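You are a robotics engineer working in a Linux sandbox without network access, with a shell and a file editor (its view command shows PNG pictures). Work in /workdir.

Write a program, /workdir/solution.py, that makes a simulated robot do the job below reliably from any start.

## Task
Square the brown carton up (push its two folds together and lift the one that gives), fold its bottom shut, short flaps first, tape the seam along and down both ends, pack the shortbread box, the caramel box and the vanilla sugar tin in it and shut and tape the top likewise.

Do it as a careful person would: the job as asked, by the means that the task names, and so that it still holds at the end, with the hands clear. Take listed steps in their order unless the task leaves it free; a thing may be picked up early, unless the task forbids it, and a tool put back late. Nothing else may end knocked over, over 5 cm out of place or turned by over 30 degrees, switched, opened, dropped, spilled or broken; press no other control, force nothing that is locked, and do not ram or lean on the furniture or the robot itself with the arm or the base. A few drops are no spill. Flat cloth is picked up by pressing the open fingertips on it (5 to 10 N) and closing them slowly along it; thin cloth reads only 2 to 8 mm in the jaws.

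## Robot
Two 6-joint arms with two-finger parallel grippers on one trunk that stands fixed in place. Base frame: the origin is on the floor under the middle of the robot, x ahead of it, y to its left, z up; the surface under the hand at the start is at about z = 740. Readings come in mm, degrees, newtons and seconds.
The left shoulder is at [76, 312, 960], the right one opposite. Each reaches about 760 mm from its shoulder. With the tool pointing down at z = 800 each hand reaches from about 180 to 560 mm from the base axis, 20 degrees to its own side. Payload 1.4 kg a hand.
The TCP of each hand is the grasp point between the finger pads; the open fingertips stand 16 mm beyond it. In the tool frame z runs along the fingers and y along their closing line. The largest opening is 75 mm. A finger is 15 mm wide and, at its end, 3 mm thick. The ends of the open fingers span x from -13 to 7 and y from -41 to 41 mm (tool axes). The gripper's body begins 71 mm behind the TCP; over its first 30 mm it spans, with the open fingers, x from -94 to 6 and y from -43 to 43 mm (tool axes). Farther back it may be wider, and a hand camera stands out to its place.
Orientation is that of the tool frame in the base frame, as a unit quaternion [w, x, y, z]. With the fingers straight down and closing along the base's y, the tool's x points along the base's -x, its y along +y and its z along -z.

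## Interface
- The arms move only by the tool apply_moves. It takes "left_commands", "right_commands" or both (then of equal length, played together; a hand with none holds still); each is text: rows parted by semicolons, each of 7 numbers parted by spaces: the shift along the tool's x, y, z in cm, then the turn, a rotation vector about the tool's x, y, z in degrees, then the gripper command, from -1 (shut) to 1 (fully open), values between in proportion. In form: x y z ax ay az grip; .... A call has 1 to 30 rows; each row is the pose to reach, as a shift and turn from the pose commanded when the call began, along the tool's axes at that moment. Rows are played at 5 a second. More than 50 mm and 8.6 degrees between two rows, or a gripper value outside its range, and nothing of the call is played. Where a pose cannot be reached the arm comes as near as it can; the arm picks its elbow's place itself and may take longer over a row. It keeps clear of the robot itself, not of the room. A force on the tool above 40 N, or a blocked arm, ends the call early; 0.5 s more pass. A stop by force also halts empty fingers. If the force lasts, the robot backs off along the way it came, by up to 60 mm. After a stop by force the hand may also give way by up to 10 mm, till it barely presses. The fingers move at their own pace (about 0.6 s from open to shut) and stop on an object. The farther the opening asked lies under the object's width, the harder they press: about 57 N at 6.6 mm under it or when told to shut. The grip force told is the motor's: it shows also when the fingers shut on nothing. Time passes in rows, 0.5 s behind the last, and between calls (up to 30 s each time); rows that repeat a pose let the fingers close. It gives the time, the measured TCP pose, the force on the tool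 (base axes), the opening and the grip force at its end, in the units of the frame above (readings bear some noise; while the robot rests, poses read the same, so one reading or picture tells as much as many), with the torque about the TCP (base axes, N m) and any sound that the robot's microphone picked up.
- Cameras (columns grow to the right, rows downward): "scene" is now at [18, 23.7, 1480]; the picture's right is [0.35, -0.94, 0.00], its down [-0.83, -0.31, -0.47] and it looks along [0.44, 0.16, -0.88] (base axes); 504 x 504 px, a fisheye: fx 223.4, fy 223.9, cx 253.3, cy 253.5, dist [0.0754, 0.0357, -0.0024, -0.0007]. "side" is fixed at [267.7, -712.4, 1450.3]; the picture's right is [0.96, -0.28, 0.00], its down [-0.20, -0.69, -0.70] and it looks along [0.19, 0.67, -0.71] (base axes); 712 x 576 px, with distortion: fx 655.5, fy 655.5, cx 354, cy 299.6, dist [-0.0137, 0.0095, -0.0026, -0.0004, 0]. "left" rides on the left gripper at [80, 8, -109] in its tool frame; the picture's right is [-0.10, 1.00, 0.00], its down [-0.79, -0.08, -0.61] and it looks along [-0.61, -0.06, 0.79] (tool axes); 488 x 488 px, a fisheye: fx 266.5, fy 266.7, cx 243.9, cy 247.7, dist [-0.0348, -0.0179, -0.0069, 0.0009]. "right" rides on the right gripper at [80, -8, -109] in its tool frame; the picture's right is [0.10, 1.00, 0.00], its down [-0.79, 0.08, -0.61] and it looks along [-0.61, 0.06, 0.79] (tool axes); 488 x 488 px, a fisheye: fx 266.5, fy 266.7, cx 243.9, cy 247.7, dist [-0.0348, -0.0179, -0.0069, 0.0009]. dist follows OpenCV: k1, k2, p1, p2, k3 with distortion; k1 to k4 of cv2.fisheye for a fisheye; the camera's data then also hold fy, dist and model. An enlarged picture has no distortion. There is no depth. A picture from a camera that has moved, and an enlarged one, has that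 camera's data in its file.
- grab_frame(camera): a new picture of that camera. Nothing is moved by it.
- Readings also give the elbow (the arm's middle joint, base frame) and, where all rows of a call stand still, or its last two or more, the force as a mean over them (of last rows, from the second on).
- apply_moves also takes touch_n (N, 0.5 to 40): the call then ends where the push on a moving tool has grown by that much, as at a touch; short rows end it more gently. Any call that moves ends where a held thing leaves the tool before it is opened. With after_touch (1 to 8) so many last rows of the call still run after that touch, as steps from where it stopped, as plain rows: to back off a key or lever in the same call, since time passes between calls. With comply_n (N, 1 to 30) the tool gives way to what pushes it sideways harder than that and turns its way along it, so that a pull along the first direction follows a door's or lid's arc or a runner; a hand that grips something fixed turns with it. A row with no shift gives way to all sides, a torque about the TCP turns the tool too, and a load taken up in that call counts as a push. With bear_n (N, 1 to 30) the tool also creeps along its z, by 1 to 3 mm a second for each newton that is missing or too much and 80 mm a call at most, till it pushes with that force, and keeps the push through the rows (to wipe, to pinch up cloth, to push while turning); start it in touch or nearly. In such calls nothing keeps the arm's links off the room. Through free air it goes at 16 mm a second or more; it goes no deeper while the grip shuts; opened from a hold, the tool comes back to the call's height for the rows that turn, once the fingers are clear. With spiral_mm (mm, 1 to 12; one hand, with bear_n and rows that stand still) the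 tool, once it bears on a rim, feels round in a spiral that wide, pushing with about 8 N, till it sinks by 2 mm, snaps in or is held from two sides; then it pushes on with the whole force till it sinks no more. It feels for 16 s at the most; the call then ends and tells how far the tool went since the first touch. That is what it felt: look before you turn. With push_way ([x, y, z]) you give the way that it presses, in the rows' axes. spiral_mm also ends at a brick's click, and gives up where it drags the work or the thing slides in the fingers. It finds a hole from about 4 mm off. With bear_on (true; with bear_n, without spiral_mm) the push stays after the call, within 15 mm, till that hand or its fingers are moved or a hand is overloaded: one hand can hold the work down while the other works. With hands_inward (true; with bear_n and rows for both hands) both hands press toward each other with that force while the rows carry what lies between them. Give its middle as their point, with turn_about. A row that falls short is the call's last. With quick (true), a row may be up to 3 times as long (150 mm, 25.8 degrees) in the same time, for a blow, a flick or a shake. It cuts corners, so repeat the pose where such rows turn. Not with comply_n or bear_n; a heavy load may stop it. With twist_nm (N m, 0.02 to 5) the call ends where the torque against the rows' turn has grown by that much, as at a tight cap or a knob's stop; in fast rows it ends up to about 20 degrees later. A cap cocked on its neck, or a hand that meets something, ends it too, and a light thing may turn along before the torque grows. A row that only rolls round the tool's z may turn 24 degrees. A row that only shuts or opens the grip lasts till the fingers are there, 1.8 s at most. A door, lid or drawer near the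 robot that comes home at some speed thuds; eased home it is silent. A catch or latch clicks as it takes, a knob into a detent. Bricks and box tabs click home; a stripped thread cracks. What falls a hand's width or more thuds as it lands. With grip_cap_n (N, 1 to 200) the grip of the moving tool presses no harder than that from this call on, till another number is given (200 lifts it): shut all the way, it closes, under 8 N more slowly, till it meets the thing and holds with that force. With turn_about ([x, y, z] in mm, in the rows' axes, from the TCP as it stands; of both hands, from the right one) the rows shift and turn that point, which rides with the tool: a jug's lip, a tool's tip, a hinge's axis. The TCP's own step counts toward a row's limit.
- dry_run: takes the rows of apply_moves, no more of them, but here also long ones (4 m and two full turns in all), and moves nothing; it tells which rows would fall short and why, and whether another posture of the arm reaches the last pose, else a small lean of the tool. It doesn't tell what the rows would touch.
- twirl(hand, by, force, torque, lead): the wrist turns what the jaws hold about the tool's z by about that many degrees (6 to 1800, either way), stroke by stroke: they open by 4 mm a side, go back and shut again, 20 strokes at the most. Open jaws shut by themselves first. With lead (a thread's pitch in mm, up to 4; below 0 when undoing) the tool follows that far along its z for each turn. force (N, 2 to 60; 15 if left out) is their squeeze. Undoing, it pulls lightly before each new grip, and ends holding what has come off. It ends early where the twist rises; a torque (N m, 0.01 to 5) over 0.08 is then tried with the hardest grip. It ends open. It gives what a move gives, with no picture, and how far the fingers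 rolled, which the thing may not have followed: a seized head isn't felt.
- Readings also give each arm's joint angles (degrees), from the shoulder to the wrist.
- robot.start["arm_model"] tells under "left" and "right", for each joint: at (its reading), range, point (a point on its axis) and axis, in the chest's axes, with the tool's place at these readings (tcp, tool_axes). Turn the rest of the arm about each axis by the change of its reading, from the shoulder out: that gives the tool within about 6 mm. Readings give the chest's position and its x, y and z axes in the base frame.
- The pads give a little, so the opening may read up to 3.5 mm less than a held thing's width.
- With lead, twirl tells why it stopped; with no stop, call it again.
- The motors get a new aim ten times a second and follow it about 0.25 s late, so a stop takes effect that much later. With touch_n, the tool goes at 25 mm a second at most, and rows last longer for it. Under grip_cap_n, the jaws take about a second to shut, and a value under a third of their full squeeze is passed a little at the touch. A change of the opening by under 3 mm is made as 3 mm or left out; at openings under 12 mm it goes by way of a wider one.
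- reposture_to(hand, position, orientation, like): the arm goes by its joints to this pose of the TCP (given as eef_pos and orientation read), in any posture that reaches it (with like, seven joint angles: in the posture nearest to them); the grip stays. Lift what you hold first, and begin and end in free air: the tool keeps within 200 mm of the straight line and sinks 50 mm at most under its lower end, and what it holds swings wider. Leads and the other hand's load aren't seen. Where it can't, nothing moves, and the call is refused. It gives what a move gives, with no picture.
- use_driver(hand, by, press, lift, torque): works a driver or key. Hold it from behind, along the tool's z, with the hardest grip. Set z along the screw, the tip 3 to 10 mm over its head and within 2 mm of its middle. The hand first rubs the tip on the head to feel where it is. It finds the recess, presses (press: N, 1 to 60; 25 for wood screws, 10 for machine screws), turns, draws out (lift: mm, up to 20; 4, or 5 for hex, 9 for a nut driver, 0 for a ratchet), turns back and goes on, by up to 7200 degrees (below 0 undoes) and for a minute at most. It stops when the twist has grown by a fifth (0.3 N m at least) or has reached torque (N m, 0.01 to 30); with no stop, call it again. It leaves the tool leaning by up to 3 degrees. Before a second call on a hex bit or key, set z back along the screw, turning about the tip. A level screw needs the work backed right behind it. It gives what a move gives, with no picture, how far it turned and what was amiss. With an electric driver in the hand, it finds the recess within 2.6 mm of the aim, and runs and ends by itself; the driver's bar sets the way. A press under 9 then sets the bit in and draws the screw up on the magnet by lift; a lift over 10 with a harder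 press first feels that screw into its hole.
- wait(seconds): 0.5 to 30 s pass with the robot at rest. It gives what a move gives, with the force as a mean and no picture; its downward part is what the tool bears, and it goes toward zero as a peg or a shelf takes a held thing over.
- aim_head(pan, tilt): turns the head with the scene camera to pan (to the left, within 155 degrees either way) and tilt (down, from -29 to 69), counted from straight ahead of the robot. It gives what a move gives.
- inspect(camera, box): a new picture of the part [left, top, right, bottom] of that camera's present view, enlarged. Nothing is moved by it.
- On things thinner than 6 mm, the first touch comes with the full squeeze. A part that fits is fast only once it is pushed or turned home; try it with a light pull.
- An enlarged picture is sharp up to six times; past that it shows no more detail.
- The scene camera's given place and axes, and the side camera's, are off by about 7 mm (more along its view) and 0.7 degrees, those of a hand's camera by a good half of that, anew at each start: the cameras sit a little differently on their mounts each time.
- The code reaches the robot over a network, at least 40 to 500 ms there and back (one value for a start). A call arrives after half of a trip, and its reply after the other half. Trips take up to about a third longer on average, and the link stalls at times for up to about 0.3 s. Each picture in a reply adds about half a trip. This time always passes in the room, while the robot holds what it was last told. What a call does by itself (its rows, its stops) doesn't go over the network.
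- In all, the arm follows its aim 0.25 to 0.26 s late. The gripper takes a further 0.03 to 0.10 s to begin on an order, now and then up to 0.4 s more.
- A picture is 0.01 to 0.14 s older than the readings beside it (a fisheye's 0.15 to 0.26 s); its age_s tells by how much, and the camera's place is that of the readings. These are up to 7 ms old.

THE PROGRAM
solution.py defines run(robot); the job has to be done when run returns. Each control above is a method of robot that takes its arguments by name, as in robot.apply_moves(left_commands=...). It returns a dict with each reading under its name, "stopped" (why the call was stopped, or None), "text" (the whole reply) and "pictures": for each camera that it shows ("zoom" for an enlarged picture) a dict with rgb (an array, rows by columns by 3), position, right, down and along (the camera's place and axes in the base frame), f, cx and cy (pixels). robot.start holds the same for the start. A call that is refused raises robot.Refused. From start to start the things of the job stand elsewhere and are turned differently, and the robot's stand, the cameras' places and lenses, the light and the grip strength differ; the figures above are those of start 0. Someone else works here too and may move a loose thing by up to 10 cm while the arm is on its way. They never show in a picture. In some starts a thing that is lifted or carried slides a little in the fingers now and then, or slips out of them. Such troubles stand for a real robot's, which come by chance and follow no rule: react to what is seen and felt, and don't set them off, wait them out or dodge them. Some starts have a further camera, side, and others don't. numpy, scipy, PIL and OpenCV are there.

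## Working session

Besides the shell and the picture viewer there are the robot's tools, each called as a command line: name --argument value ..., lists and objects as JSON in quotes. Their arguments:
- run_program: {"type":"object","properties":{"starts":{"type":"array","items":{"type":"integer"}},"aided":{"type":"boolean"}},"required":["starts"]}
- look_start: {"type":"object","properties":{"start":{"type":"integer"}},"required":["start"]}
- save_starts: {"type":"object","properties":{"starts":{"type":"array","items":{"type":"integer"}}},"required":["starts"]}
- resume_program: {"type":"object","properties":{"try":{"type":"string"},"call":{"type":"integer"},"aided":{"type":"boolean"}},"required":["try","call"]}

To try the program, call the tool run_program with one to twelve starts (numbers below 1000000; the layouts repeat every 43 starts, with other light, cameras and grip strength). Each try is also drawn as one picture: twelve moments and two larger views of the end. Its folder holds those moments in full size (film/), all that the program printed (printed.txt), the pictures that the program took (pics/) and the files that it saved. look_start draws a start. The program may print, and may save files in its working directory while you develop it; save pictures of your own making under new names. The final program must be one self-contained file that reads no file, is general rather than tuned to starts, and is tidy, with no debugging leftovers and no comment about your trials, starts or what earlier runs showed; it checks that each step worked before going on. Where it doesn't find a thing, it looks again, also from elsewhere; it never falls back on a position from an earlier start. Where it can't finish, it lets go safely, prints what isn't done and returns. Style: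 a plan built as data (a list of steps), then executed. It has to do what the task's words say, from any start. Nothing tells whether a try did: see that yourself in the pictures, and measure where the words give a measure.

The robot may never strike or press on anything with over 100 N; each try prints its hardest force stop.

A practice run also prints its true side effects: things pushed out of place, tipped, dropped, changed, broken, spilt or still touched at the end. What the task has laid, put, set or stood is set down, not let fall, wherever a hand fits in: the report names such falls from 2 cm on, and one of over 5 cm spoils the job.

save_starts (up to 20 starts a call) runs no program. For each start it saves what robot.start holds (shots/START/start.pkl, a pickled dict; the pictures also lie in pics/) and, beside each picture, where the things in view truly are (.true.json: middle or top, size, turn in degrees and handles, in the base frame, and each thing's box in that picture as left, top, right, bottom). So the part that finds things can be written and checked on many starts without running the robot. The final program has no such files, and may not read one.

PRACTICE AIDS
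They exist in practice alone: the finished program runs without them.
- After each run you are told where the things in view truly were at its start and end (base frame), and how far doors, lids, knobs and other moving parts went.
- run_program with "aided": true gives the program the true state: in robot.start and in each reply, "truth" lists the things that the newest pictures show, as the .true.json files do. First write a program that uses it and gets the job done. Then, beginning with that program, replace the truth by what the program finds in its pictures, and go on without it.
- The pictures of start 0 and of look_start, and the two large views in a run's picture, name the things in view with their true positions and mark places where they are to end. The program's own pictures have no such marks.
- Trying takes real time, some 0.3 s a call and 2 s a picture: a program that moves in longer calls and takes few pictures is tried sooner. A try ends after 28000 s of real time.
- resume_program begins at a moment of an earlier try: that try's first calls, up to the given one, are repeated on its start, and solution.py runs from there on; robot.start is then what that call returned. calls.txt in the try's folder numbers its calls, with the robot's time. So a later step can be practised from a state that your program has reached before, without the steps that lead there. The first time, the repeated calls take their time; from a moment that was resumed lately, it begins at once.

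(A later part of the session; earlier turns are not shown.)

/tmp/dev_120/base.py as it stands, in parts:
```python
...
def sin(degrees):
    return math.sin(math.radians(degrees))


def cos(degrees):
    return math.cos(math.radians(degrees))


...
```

```bash
cd /workdir/runs; for d in 120_*; do echo "$d wall $(( $(stat -c %Y $d)-$(stat -c %W $d) )) $(tail -1 $d/calls.txt | cut -d' ' -f1,2)"; grep "^TROUBLE\|^==" $d/printed.txt | awk '/^==/{s=$2} /^TROUBLE/{print "   ",s,substr($0,9,150)}' | uniq -c | head -7; done
```

```text
120_start31 wall 360 125 231.5
      7     2 Trouble("out of the left arm's reach") @ ['squeeze', 'make_room', 'approach', 'go_there', 'travel']
120_start32 wall 3696 730 2022.7
      7     11 Trouble('the tape does not run along the seam and down both ends') @ ['tape']
120_start33 wall 5177 1147 2966.9
      1     2 Trouble('a move was stopped: stopped in row 11 (left hand): the force on the tool passed its limit at 40 N (the readings are from after the stop); the
      1     2 Trouble('a move was stopped: stopped in row 8 (left hand): the arm was blocked (hand on something outside); the commanded pose is now the measured one
      1     2 Trouble('a move was stopped: stopped in row 6 (left hand): the arm was blocked (hand on something outside); the commanded pose is now the measured one
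      3     2 Trouble('a move was stopped: stopped in row 8 (left hand): the arm was blocked (hand on something outside); the commanded pose is now the measured one
      5     11 Trouble('the tape does not run along the seam and down both ends') @ ['tape']
120_start34 wall 3410 804 2014.8
      1     11 Trouble('a move was stopped: stopped in row 6 (right hand): the held thing left the tool; the commanded pose is now the measured one') @ ['tape', 'tak
      1     15 Trouble('a move was stopped: stopped in row 12 (right hand): the held thing left the tool; the commanded pose is now the measured one') @ ['pack', 'ap
      1     15 Trouble('a move was stopped: stopped in row 16 (right hand): the held thing left the tool; the commanded pose is now the measured one') @ ['pack', 'ap
      5     23 Trouble('the left hand does not hold the long flaps down') @ ['tape', 'start_tape']
      2     23 Trouble('the carton is out of reach') @ ['tape', 'shift']
120_start35 wall 2968 629 1732.9
      1     14 Trouble('a move was stopped: stopped in row 7 (left hand): the held thing left the tool; the commanded pose is now the measured one') @ ['pack', 'rela
      2     16 Trouble('the vanilla sugar tin is not where it was') @ ['pack', 'relay', 'pick', 'hover', '<lambda>', 'refind_goods']
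120_start36 wall 4084 791 2286.2
      1     11 Trouble('the tape does not run along the seam and down both ends') @ ['tape']
      1     11 Refused('row 8 steps farther than a row can; nothing moved') @ ['tape', 'move_gun', 'take_gun', 'hover', 'travel', 'go', 'move', 'play', '_counted', '
      2     11 Trouble('the tape does not stick to the right end') @ ['tape', 'start_tape']
      3     11 Trouble('the tape does not run along the seam and down both ends') @ ['tape']
120_start37 wall 2823 555 1741.8
120_start38 wall 775 254 606.8
      7     3 Trouble('the carton does not stay in its place') @ ['square', 'approach']
120_start39 wall 2684 610 1602.6
      1     14 Trouble('a move was stopped: stopped in row 5 (right hand): the held thing left the tool; the commanded pose is now the measured one') @ ['pack', 'pic
120_start40 wall 1301 365 912.1
      2     11 Refused('row 1 steps farther than a row can; nothing moved') @ ['tape', 'move_gun', 'take_gun', 'go', 'move', 'play', '_counted', 'call', 'call', '_an
      1     11 Refused('row 1 steps farther than a row can; nothing moved') @ ['recover', 'put_away', 'lay_gun', 'go', 'move', 'play', '_counted', 'call', 'call', '_
      1     11 Trouble("out of the right arm's reach") @ ['tape', 'move_gun', 'take_gun', 'hover', 'travel']
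      1     11 Refused('row 1 steps farther than a row can; nothing moved') @ ['tape', 'move_gun', 'take_gun', 'go', 'move', 'play', '_counted', 'call', 'call', '_an
      1     11 Refused('row 1 steps farther than a row can; nothing moved') @ ['recover', 'put_away', 'lay_gun', 'go', 'move', 'play', '_counted', 'call', 'call', '_
      1     11 Refused('row 1 steps farther than a row can; nothing moved') @ ['tape', 'move_gun', 'take_gun', 'go', 'move', 'play', '_counted', 'call', 'call', '_an
      1     26 Refused('row 1 steps farther than a row can; nothing moved') @ ['recover', 'put_away', 'lay_gun', 'go', 'move', 'play', '_counted', 'call', 'call', '_
120_start41 wall 2435 545 1428.7
      1     21 Trouble('a move was stopped: stopped in row 24 (right hand): the force on the tool passed its limit at 42 N (the readings are from after the stop); th
120_start42 wall 2604 558 1536.4
```

```bash
cd /workdir/runs; for s in 32 36; do echo "#### $s"; awk '/^== 11/{n++} n>=1 && n<=2' 120_start$s/printed.txt | grep -v "plan folding\|^ <>\|tow lag" | cut -c1-110 | head -48; done
```

```text
#### 32
== 11 tape the bottom along and down both ends [0] call 221 t 629 cpu 43
  plan taping ('10', (15, (50, 0), (0, 60, -55)))
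  plan taping ('10', (15, (50, 0), (0, 60, -55)))
  see tape gun (443 -526 25) sc 0.78  
  see tape gun (448 -532 25) sc 0.68  
  plan taping ('10', (15, (50, 0), (0, 60, -55)))
  see carton (467 -175 130) sc 0.32 sk90  
hold    L(420 -115 917) F(1 -0 14) o24.7
   at (76 -2 1)
    grip 0.78 moved (2 0)
   roll (-123, -5, 105, 5, 0) rr roller(-123 3 -11) slant 106 F(-5 1 -5)
    grip 0.78 moved (0 0)
   roll (-98, 19, 80, 0, 1)  roller(-98 -0 18) slant 80 F(0 -0 -3)
   roll (-55, 16, 80, 1, 7) rr roller(-46 2 14) slant 82 F(-1 -1 3)
    grip 0.80 moved (0 0)
   roll (95, 16, 38, 1, 7) rrrrrrrr roller(96 1 14) slant 39 F(-1 0 2)
    grip 0.79 moved (0 0)
   roll (123, 6, 38, 0, 2)  roller(126 1 -3) slant 39 F(1 -1 -3)
   roll (123, -58, 38, -7, 1)  roller(106 16 -58) slant 35 F(5 1 -4)
   roll (123, -58, 38, -9, 1)  roller(95 25 -54) slant 33 F(6 1 -3)
   ! 259 heard: snap
   roll (123, -58, 57, -5, 0) s roller(101 8 -53) slant 53 F(5 1 -4)
   roll (160, 40, 55, 0, 0)  roller(157 -0 39) slant 55 F(-2 1 -6)
    grip 0.75 moved (1 1)
  see carton (490 -175 139) sc 0.36 sk90  
   tape (0.31 0.29 0.26 0.20 0.17 0.11 0.11 0.15 0.21)
   tape (0.31 0.29 0.26 0.20 0.17 0.11 0.11 0.15 0.21)
   tape (0.00 0.00 0.02)
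TROUBLE Trouble('the tape does not run along the seam and down both ends') @ ['tape']
== 11 tape the bottom along and down both ends [1] call 272 t 785 cpu 47
  see carton (487 -172 139) sc 0.33 sk90  
   tape (0.32 0.29 0.22 0.20 0.16 0.10 0.11 0.17 0.22)
   tape (0.01 0.02 0.01)
  plan taping ('15', (5, (50, 0), (0, 72, -70)))
  plan taping ('15', (5, (50, 0), (0, 72, -70)))
  see tape gun (444 -531 24) sc 0.81  
  plan parking ('10', ([414.1 -530.9 778.0 | x 0.91 0.41 0.00],))
  see tape gun (453 -535 25) sc 0.73  
    grip 0.17 moved (9 8)
  see tape gun (405 -529 24) sc 0.81  
  see tape gun (410 -533 24) sc 0.71  
  plan taping ('15', (5, (50, 0), (0, 72, -70)))
  see carton (491 -174 139) sc 0.40 sk90  
hold    L(418 -113 917) F(-2 1 16) o25.0
   at (96 1 1)
    grip 0.79 moved (0 1)
   roll (-123, -5, 105, 5, 0) rr roller(-124 4 -12) slant 106 F(-5 1 -6)
    grip 0.80 moved (0 0)
#### 36
== 11 tape the bottom along and down both ends [0] call 232 t 710 cpu 62
  plan taping ('9', (15, (50, 0), (0, 72, -62)))
  see carton (456 -155 129) sc 0.29 sk90  
folded  R(444 -214 916) F(-4 0 17) <> 
  see carton (469 -148 129) sc 0.34 sk90  
   rest (91, 48, 100, 54) 90 tip -35 -0 (-26 -10 -0)
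  plan taping ('6', (5, (50, 0), (0, 72, -62)))
  plan sealing_place [450.0 -150.0 916.5 | x -0.64 0.77 0.00]
  plan towing ('15', 64.0, ['right'])
  see carton (471 -150 129) sc 0.32 sk90  
tow     R(476 -140 915) F(4 -1 11) o63.6 <> 
tow     R(472 -138 915) F(4 -1 11) o63.6 <> 
  see carton (400 -183 128) sc 0.25 (retry 0.01) sk90  
  plan taping ('8', (5, (50, 0), (0, 60, -62)))
  see carton (400 -186 127) sc 0.28 sk90  
folded  R(387 -239 916) F(-4 1 18) <> 
  see carton (414 -176 128) sc 0.35 sk90  
   rest (91, 52, 100, 54) 90 tip -32 -1 (-27 -7 -0)
  plan taping ('10', (25, (50, 0), (0, 60, -62)))
  plan taping ('10', (25, (50, 0), (0, 60, -62)))
  see tape gun (525 -505 13) sc 0.74  
  plan parking ('10', ([532.5 -496.1 778.0 | x 0.84 0.55 0.00],))
  see tape gun (528 -519 14) sc 0.55  
  see tape gun (527 -519 14) sc 0.58  
    grip 0.10 moved (20 12)
  see tape gun (530 -488 33) sc 0.76  
  see tape gun (530 -488 33) sc 0.76 (retry 0.40)  
  plan taping ('10', (25, (50, 0), (0, 60, -62)))
  see carton (416 -178 128) sc 0.41 sk90  
hold    L(360 -110 915) F(-2 1 14) o24.8
   at (88 2 -1)
    grip 0.65 moved (3 6)
   roll (-123, -5, 105, 5, 0)  roller(-118 -1 -8) slant 106 F(-1 1 -6)
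   roll (-123, -5, 105, 7, 0) r roller(-105 -0 -2) slant 109 F(-5 1 -4)
    grip 0.62 moved (0 1)
   roll (-98, 19, 80, 0, 1) r roller(-99 0 17) slant 80 F(-2 -1 -2)
   roll (-55, 16, 80, 1, 7) rr roller(-46 4 14) slant 82 F(-1 1 2)
    grip 0.63 moved (0 1)
   ! 319 heard: snap, rip
   roll (95, 16, 38, 1, 7) sr roller(98 -2 14) slant 39 F(-2 1 2)
    grip 0.66 moved (0 1)
   roll (123, 6, 38, 0, 2)  roller(133 -4 -5) slant 40 F(-1 1 -5)
   roll (123, -58, 38, -7, 1)  roller(106 6 -49) slant 35 F(6 -0 -3)
   roll (123, -58, 38, -9, 1)  roller(81 19 -29) slant 29 F(7 2 -2)
   ! 328 heard: snap
   roll (123, -58, 57, -5, 0) s roller(86 19 -50) slant 50 F(4 1 -5)
   roll (160, 40, 55, 0, 0)  roller(159 -1 40) slant 55 F(-3 1 -6)
    grip 0.63 moved (1 1)
```

```bash
cd /workdir/runs; for d in 120_start{32,33,34,35,36,37,39,41,42} 118_start{15,28,54} 116_start{18,95} 115_start{10,17}; do awk -v d=$d '/^== /{s=$2} s==11 && /plan taping/{p=$0; sub(/.*taping /,"",p); gsub(/ /,"",p)} s==11 && /see carton/{c=$3" "$4" "$5} s==11 && /^hold/{c0=c} s==11 && /roll \(123, 6/{e=$0; sub(/.*roller/,"",e); sub(/ slant.*/,"",e)} s==11 && /roll \(123, -58, 38, -7/{r=$0; sub(/.*-7, 1\)/,"",r); sub(/roller/,"",r); sub(/slant /,"",r)} s==11 && /tape \(/ && NF==4 && r!=""{print substr(d,1,3) substr(d,10),c0,p,e,r,"->",c,$2; r=""}' $d/printed.txt; done; grep -n "^== 11\|^== 12" 120_start32/printed.txt | head -3; sed -n 252,263p 120_start32/calls.txt; ls 120_start32/film | head -20
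```

```text
12032 (467 -175 130) ('10',(15,(50,0),(0,60,-55))) (126 1 -3)   (106 16 -58) 35 F(5 1 -4) -> (490 -175 139) (0.00
12032 (491 -174 139) ('15',(5,(50,0),(0,72,-70))) (125 10 -10)   (100 24 -61) 35 F(5 -0 -4) -> (527 -165 153) (0.02
12032 (442 -153 132) ('15',(15,(50,0),(0,60,-62))) (126 2 -2)   (87 28 -47) 31 F(6 2 -3) -> (490 -141 150) (0.00
12032 (447 -153 133) ('15',(15,(50,0),(0,60,-62))) (128 0 -3)   (83 32 -48) 31 F(4 0 -3) -> (497 -136 155) (0.01
12032 (446 -153 133) ('15',(15,(50,0),(0,60,-62))) (126 1 -2)   (85 30 -49) 31 F(4 2 -3) -> (484 -134 151) (0.01
12032 (444 -153 133) ('15',(15,(50,0),(0,60,-62))) (127 3 -1)   (82 32 -47) 31 F(5 2 -3) -> (493 -137 154) (0.02
12032 (448 -152 134) ('15',(15,(50,0),(0,60,-62))) (126 4 -4)   (90 30 -53) 32 F(5 -1 -3) -> (483 -139 151) (0.00
12033 (448 -154 133) ('15',(15,(50,0),(0,60,-62))) (130 0 -4)   (89 28 -51) 32 F(4 1 -3) -> (495 -137 154) (0.05
12033 (445 -155 132) ('15',(15,(50,0),(0,60,-62))) (129 -2 0)   (87 28 -49) 31 F(4 1 -2) -> (496 -138 153) (0.05
12033 (444 -156 131) ('15',(15,(50,0),(0,60,-62))) (127 2 -3)   (82 32 -47) 31 F(4 2 -3) -> (497 -140 155) (0.00
12033 (443 -155 131) ('13',(15,(50,0),(0,60,-62))) (127 1 -2)   (89 27 -49) 32 F(6 2 -3) -> (489 -143 151) (0.03
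12033 (444 -155 131) ('15',(15,(50,0),(0,60,-62))) (130 -2 2)   (85 31 -48) 31 F(4 0 -2) -> (496 -139 154) (0.03
12033 (440 -151 131) ('11',(15,(50,0),(0,60,-62))) (127 4 -6)  r (106 16 -55) 35 F(6 0 -3) -> (456 -154 135) (0.68
12034 (424 -165 131) ('12',(15,(50,0),(0,60,-62))) (127 2 -3)  rr (106 15 -59) 35 F(6 0 -2) -> (442 -163 139) (0.26
12035 (440 -157 131) ('15',(15,(50,0),(0,60,-62))) (126 4 -3)  rr (106 14 -55) 35 F(6 1 -3) -> (451 -156 136) (0.72
12036 (463 -152 129) ('6',(15,(50,0),(0,72,-55))) (101 12 18)   (34 62 14) 18 F(2 -0 6) -> (458 -157 128) (0.04
12036 (463 -155 128) ('6',(25,(50,0),(0,72,-55))) (100 10 19)  s (34 61 16) 18 F(1 1 2) -> (465 -158 129) (0.03
12036 (464 -158 129) ('2',(15,(50,0),(0,72,-55))) (101 12 18)   (35 62 14) 18 F(1 -1 6) -> (460 -164 128) (0.06
12037 (448 -156 131) ('12',(15,(50,0),(0,60,-62))) (127 1 -0)  rr (109 14 -59) 35 F(7 -1 -3) -> (467 -150 139) (0.76
12039 (458 -155 128) ('5',(15,(50,0),(0,72,-62))) (125 2 -3)  rr (110 13 -58) 36 F(7 1 -2) -> (471 -152 133) (0.75
12041 (445 -156 132) ('15',(15,(50,0),(0,60,-62))) (127 4 -3)  rr (103 16 -57) 35 F(6 0 -2) -> (465 -153 141) (0.72
12042 (455 -131 131) ('8',(5,(50,0),(0,72,-55))) (124 6 -5)  rr (109 12 -57) 36 F(6 0 -3) -> (463 -134 134) (0.69
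11815 (425 -156 131) ('11',(15,(50,0),(0,60,-62))) (127 1 -2)  rr (114 13 -60) 37 F(6 -0 -2) -> (430 -157 133) (0.74
11828 (423 -178 132) ('11',(15,(50,0),(0,60,-70))) (129 -2 -2)  rr (103 16 -57) 34 F(5 2 -3) -> (451 -171 144) (0.87
11854 (462 -145 133) ('10',(15,(50,0),(0,60,-62))) (125 2 -3)  rr (109 14 -59) 35 F(5 0 -3) -> (470 -144 137) (0.89
11618 (460 -144 139) ('15',(15,(50,0),(0,60,-70))) (128 -4 7)  r (100 22 -58) 34 F(5 1 -2) -> (484 -127 152) (0.76
11695 (362 -242 134) ('6',(5,(50,0),(180,60,-55))) (127 1 0)  rr (94 20 -52) 32 F(4 -0 -3) -> (385 -258 140) (0.86
11510 (438 -145 135) ('15',(15,(50,0),(0,60,-70))) (125 2 -2)  rr (111 9 -57) 36 F(5 1 -3) -> (441 -141 138) (0.78
11517 (462 -140 132) ('11',(15,(50,0),(0,60,-55))) (128 0 -1)  r (100 20 -55) 34 F(6 -0 -3) -> (488 -131 146) (0.77
126:== 11 tape the bottom along and down both ends [0] call 221 t 629 cpu 43
156:== 11 tape the bottom along and down both ends [1] call 272 t 785 cpu 47
192:== 11 tape the bottom along and down both ends [2] call 346 t 981 cpu 53
252 727.9 s apply_moves
253 729.1 s wait
254 729.3 s grab_frame
255 732.0 s apply_moves
256 737.0 s apply_moves
257 743.7 s apply_moves
258 745.4 s apply_moves
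259 748.7 s apply_moves
260 752.5 s apply_moves
261 756.3 s apply_moves
262 761.8 s apply_moves
263 768.9 s apply_moves
00_0s.png
01_47s.png
02_102s.png
03_159s.png
04_267s.png
05_426s.png
06_692s.png
07_858s.png
08_1072s.png
09_1395s.png
10_1726s.png
11_2023s.png
```

```bash
cd /workdir/runs; echo "#### 34"; awk '/^== 2[23]/{n++} n>=1 && n<=3' 120_start34/printed.txt | grep "hold\|  at\|rest\|==\|TROUB" | cut -c1-110; grep "rest" 120_start34/printed.txt | sed -n 7,12p;  grep -A1 "^hold" 120_start34/printed.txt | grep -c hold; grep "^   at" 120_start34/printed.txt | tr '\n' ' '; echo; echo "#### 40"; awk '/^== 11/{n++} n>=1 && n<=1' 120_start40/printed.txt | cut -c1-130 | tail -8; grep "see tape gun" 120_start40/printed.txt | head -2; echo "#### 33";  awk '/^== 2 /{n++} n>=1 && n<=2' 120_start33/printed.txt | grep -v "plan " | cut -c1-130 | head -24; awk '/^== 2 /{n++} n==7' 120_start33/printed.txt | grep -v "plan " | cut -c1-130 | head -12; echo "#### 41"; grep -B5 "^TROUBLE" 120_start41/printed.txt | cut -c1-400
```

```text
#### 34
== 22 fold the top's far long flap [0] call 522 t 1339 cpu 82
   rest (88, 52, 85, 54) 90 tip 32 -4 (11 4 -0)
== 23 tape the top along and down both ends [0] call 532 t 1390 cpu 83
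hold    L(411 -122 845) F(-1 2 14) o25.0
   at (86 9 1)
TROUBLE Trouble('the left hand does not hold the long flaps down') @ ['tape', 'start_tape']
== 23 tape the top along and down both ends [1] call 547 t 1427 cpu 85
hold    L(413 -121 845) F(-2 2 13) o25.1
   at (86 10 1)
TROUBLE Trouble('the left hand does not hold the long flaps down') @ ['tape', 'start_tape']
   rest (70, 2, 2, -4) 90 tip 65 -36 (-0 0 -0)
   rest (70, 2, 68, -4) 90 tip -63 -36 (-0 -0 -0)
   rest (88, 2, 68, -4) 90
   rest (88, 2, 85, -4) 90
   rest (88, 52, 85, -4) 90 tip -31 -4 (-15 -7 -0)
   rest (88, 52, 85, 54) 90 tip 32 -4 (11 4 -0)
6
   at (82 3 2)    at (86 9 1)    at (86 10 1)    at (85 10 1)    at (85 10 1)    at (84 10 1) 
#### 40
== 11 tape the bottom along and down both ends [0] call 202 t 584 cpu 41
  plan taping ('10', (15, (50, 0), (0, 72, -62)))
  plan taping ('10', (15, (50, 0), (0, 72, -62)))
  see tape gun (666 -499 16) sc 0.77  
  plan parking ('10', ([553.7 -510.6 778.0 | x 0.81 0.58 0.00],))
  see tape gun (684 -499 15) sc 0.58  
  see tape gun (682 -496 16) sc 0.56  
TROUBLE Refused('row 1 steps farther than a row can; nothing moved') @ ['tape', 'move_gun', 'take_gun', 'go', 'move', 'play', '_co
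  see tape gun (666 -499 16) sc 0.80  
  see tape gun (666 -499 16) sc 0.77  
#### 33
== 2 push the carton's folds together [0] call 84 t 133 cpu 17
  see carton (393 -156 21) sc 0.57 sk2 lying 
   plant left 8 743.0 736.1
   plant right 8 743.1 735.8
   !stop 96 stopped in row 11 (left hand): the force on the tool passed its limit 
        L(348 -52 743) F(-1 0 0) R(485 -410 741) F(1 0 -0) <> 
TROUBLE Trouble('a move was stopped: stopped in row 11 (left hand): the force on the tool passed its limit at 40 N (the readings a
== 2 push the carton's folds together [1] call 96 t 169 cpu 19
   anchor left True (3 1)
   anchor right True (4 1)
  see carton (391 -153 21) sc 0.55 sk2 lying 
  see carton (394 -154 20) sc 0.56 sk2 lying 
   plant left 8 746.4 739.4
   plant right 8 747.1 739.8
   sq (-6 113 4) (-1 -264 1) (-2 3 3) (0 -3 2) 376 <> 
   sq (-5 111 4) (-2 -260 1) (-0 9 6) (-0 -9 0) 371 <> 
   sq (-4 110 4) (-2 -259 6) (-0 14 4) (-0 -13 0) 368 <> 
   !stop 127 stopped in row 8 (left hand): the arm was blocked (hand on something o
        L(349 -45 741) F(0 2 1) R(489 -404 755) F(-0 -1 0) <> 
TROUBLE Trouble('a move was stopped: stopped in row 8 (left hand): the arm was blocked (hand on something outside); the commanded 
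== 2 push the carton's folds together [6] call 255 t 498 cpu 39
   anchor left True (18 2)
   anchor right True (2 4)
  see carton (430 -220 12) sc 0.57 sk2 lying 
  see carton (431 -220 12) sc 0.57 sk2 lying 
  see carton (430 -210 13) sc 0.55 sk2 lying 
  see carton (434 -211 12) sc 0.60 sk2 lying 
   plant left 8 746.8 739.7
   plant right 8 747.2 740.4
   sq (18 110 3) (24 -265 1) (1 1 5) (1 -5 4) 374 <> 
   sq (18 108 4) (24 -262 1) (-2 11 5) (2 -12 0) 370 <> 
   sq (19 106 4) (24 -259 11) (-2 14 5) (0 -13 2) 366 <> 
#### 41
  plan folding ('15', ('right', 60, 15, 22))
  plan folding ('13', ('right', 15, 30, 22))
  see carton (447 -157 128) sc 0.36 sk90  
   !stop 449 stopped in row 24 (right hand): the force on the tool passed its limit
        L(197 560 986) F(0 -1 -1) R(407 -248 910) F(-1 1 9) <> 
TROUBLE Trouble('a move was stopped: stopped in row 24 (right hand): the force on the tool passed its limit at 42 N (the readings are from after the stop); the commanded pose is now the measured one') @ ['fold', 'go', 'move']
```

```bash
cd /workdir/dev; cat > t2.py <<'EOF'
from lib import *
from scipy.optimize import linprog
C=np.array([(112,76),(112,-76),(-112,76),(-112,-76)],float); A=np.radians(np.arange(0,360,20)); D=np.c_[np.cos(A),np.sin(A)]
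def holds(F,px,py,fx,fy,N=18,ry=0,H=176,W=1):
    m=np.array([N+W, N*px+fx*H-F*(H-35), N*py+fy*H]); act=np.ones(4,bool)
    for _ in range(3):
        M=np.c_[np.ones(4),C][act].T; n=np.zeros(4); n[act]=np.linalg.pinv(M)@m
        if n.min()>=-1e-9: break
        act[n.argmin()]=False
    if act.sum()<3: return False
    G=np.array([[d[0],d[1],c[0]*d[1]-c[1]*d[0]] for c in C for d in D]).T
    return linprog(np.zeros(G.shape[1]),A_ub=np.kron(np.eye(4),np.ones(len(D))),b_ub=0.22*n,A_eq=G,b_eq=-np.array([fx-F,fy,px*fy-py*fx+ry*F])).status==0
def cap(*a,**k):
    ok=[F for F in np.arange(0,10,0.4) if holds(F,*a,**k)]; return '%.1f-%.1f'%(min(ok),max(ok)) if ok else '---'
for px,py in((70,-55),(40,-55),(10,-55),(70,-42),(40,-42),(10,-42),(-20,-42),(40,-30)):
    print(px,py,[(fx,fy,cap(px,py,fx,fy)) for fx,fy in((0,0),(3,0),(3,2),(2,2),(4,1),(6,0),(6,2))],'ry15',cap(px,py,3,0,ry=15))
EOF
python3 t2.py & cd /workdir/runs; grep -h "roll (12[34], -[0-9]*, [0-9]*, -[3456]," 0[6-9]*/printed.txt 10*/printed.txt 11[01]*/printed.txt 2>/dev/null | grep -v ", 57, \|, 68, " | cut -c1-90 | tail -8; echo; awk '/^== 11/{n++} n>=2 && n<=4' 120_start36/printed.txt | grep -v "plan \|^ <>\|tow" | cut -c1-100 | head -40; head -12 120_start36/printed.txt | cut -c1-100; grep -c . 120_start36/printed.txt; ls 120_start36/film; grep "!stop" -B2 120_start33/printed.txt | grep -v "^--\|plan" | cut -c1-75 | sed -n 4,18p; grep "plan squeezing" 120_start33/printed.txt | tail -1; wait
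```

```text
== 11 tape the bottom along and down both ends [1] call 342 t 1073 cpu 79
  see carton (452 -183 142) sc 0.22 sk90  
  see tape gun (530 -479 33) sc 0.76  
  see tape gun (535 -491 34) sc 0.46  
TROUBLE Refused('row 8 steps farther than a row can; nothing moved') @ ['tape', 'move_gun', 'take_gu
== 11 tape the bottom along and down both ends [2] call 353 t 1094 cpu 81
  see carton (452 -183 142) sc 0.23 sk90  
  see tape gun (530 -479 33) sc 0.74  
  see tape gun (534 -489 34) sc 0.45  
    grip 0.11 moved (14 10)
  see tape gun (533 -474 42) sc 0.75  
  see tape gun (533 -474 42) sc 0.75 (retry 0.40)  
  see carton (448 -180 142) sc 0.35 sk90  
hold    L(375 -129 915) F(-2 1 16) o24.7
   at (89 4 -1)
    grip 0.68 moved (7 10)
   roll (-123, -5, 105, 5, 0)  roller(-125 -2 -9) slant 105 F(-11 -1 -3)
   roll (-123, -5, 105, 7, 0)  roller(-117 -1 -11) slant 107 F(-8 1 -5)
   roll (-123, -5, 105, 9, 0)  roller(-101 1 -2) slant 109 F(-12 -0 -2)
TROUBLE Trouble('the tape does not stick to the right end') @ ['tape', 'start_tape']
== 11 tape the bottom along and down both ends [3] call 405 t 1234 cpu 85
    grip 0.69 moved (1 0)
  see carton (369 -126 129) sc 0.24 (retry 0.03) sk90  
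  see carton (369 -126 129) sc 0.32 sk90  
  see carton (453 -151 129) sc 0.31 sk90  
  see tape gun (530 -467 39) sc 0.74  
  see tape gun (530 -467 39) sc 0.77 (retry 0.44)  
    grip 0.15 moved (21 12)
  see tape gun (499 -483 38) sc 0.74  
  see tape gun (498 -483 38) sc 0.75 (retry 0.41)  
  see carton (451 -148 130) sc 0.33 sk90  
hold    L(392 -76 915) F(-2 3 18) o24.5
   at (94 -2 -1)
    grip 0.70 moved (7 8)
   roll (-123, -5, 105, 5, 0)  roller(-129 0 -12) slant 105 F(-6 -0 -5)
   roll (-123, -5, 105, 7, 0)  roller(-119 2 -11) slant 106 F(-8 -0 -4)
   roll (-123, -5, 105, 9, 0)  roller(-104 5 -9) slant 109 F(-9 -1 -4)
TROUBLE Trouble('the tape does not stick to the right end') @ ['tape', 'start_tape']
== 0 calibrate the arms and cameras [0] call 0 t 0 cpu 0
== 1 find the things [0] call 71 t 152 cpu 11
  goods short [np.float64(0.72)] (492 152 769 8) 
  goods caram [np.float64(0.63)] (476 255 766 12) 
  goods vanil [np.float64(0.46)] (472 359 768 16) 
  see tape gun (525 -505 14) sc 0.76  
  see goods boa (475 257 12) sc 0.57  
  see gun board (539 -507 8) sc 0.66  
  see carton (498 -51 -9) sc 0.61 sk2 lying 
== 2 push the carton's folds together [0] call 84 t 162 cpu 16
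  plan squeezing ('9', (25, 14))
  plan overturning ('3', (100, 0, 25))
397
00_0s.png
01_46s.png
02_123s.png
03_169s.png
04_279s.png
05_450s.png
06_793s.png
07_985s.png
08_1217s.png
09_1503s.png
10_2058s.png
11_2287s.png
   !stop 127 stopped in row 8 (left hand): the arm was blocked (hand on som
   sq (-4 109 3) (-2 -260 8) (-1 13 4) (-1 -13 1) 368 <> 
   sq (-3 107 3) (-2 -256 17) (-1 21 7) (0 -21 1) 363 <> 
   !stop 159 stopped in row 6 (left hand): the arm was blocked (hand on som
   sq (0 112 2) (-3 -259 1) (0 12 6) (-2 -10 0) 371 <> 
   sq (1 111 3) (-3 -257 10) (0 13 7) (-1 -13 0) 367 <> 
   !stop 193 stopped in row 8 (left hand): the arm was blocked (hand on som
   sq (-5 109 4) (-1 -262 1) (0 9 6) (0 -10 -0) 371 <> 
   sq (-4 108 4) (-2 -260 9) (-1 15 5) (-1 -13 1) 368 <> 
   !stop 224 stopped in row 8 (left hand): the arm was blocked (hand on som
   sq (1 111 2) (-2 -260 1) (-2 10 6) (-1 -8 -0) 371 <> 
   sq (1 110 3) (-3 -257 8) (-0 14 6) (-0 -12 0) 367 <> 
   !stop 255 stopped in row 8 (left hand): the arm was blocked (hand on som
deep    R(336 -57 882) F(0 1 3) o55.9 <> 
   d 34 gf 3        R(335 -59 878) F(0 -0 3) o34.6 <> 
  plan squeezing ('10', (25, 8))
70 -55 [(0, 0, '0.0-3.6'), (3, 0, '0.0-5.2'), (3, 2, '0.0-5.2'), (2, 2, '0.0-4.4'), (4, 1, '0.4-6.4'), (6, 0, '3.2-4.0'), (6, 2, '3.6-6.8')] ry15 0.0-3.6
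40 -55 [(0, 0, '0.0-3.6'), (3, 0, '0.0-6.0'), (3, 2, '0.0-5.2'), (2, 2, '0.0-4.4'), (4, 1, '0.0-6.4'), (6, 0, '2.4-6.4'), (6, 2, '2.8-6.8')] ry15 0.0-5.2
10 -55 [(0, 0, '0.0-3.6'), (3, 0, '0.0-6.0'), (3, 2, '0.0-4.8'), (2, 2, '0.0-4.4'), (4, 1, '0.0-6.4'), (6, 0, '2.4-7.6'), (6, 2, '2.8-6.4')] ry15 0.0-5.2
70 -42 [(0, 0, '0.0-3.6'), (3, 0, '0.0-6.0'), (3, 2, '0.0-5.6'), (2, 2, '0.0-4.8'), (4, 1, '0.0-6.8'), (6, 0, '2.8-6.8'), (6, 2, '3.2-8.0')] ry15 0.0-5.2
40 -42 [(0, 0, '0.0-3.6'), (3, 0, '0.0-6.4'), (3, 2, '0.0-5.6'), (2, 2, '0.0-4.8'), (4, 1, '0.0-6.8'), (6, 0, '2.4-8.4'), (6, 2, '2.8-8.0')] ry15 0.0-5.6
10 -42 [(0, 0, '0.0-3.6'), (3, 0, '0.0-6.4'), (3, 2, '0.0-5.6'), (2, 2, '0.0-4.8'), (4, 1, '0.0-6.8'), (6, 0, '2.0-8.4'), (6, 2, '2.8-7.6')] ry15 0.0-6.0
-20 -42 [(0, 0, '0.0-3.6'), (3, 0, '0.0-6.0'), (3, 2, '0.0-5.6'), (2, 2, '0.0-4.8'), (4, 1, '0.0-6.8'), (6, 0, '2.0-8.4'), (6, 2, '2.8-7.2')] ry15 0.0-5.6
40 -30 [(0, 0, '0.0-4.0'), (3, 0, '0.0-6.4'), (3, 2, '0.0-6.0'), (2, 2, '0.0-5.2'), (4, 1, '0.0-7.2'), (6, 0, '2.0-9.2'), (6, 2, '2.8-8.8')] ry15 0.0-6.0
```

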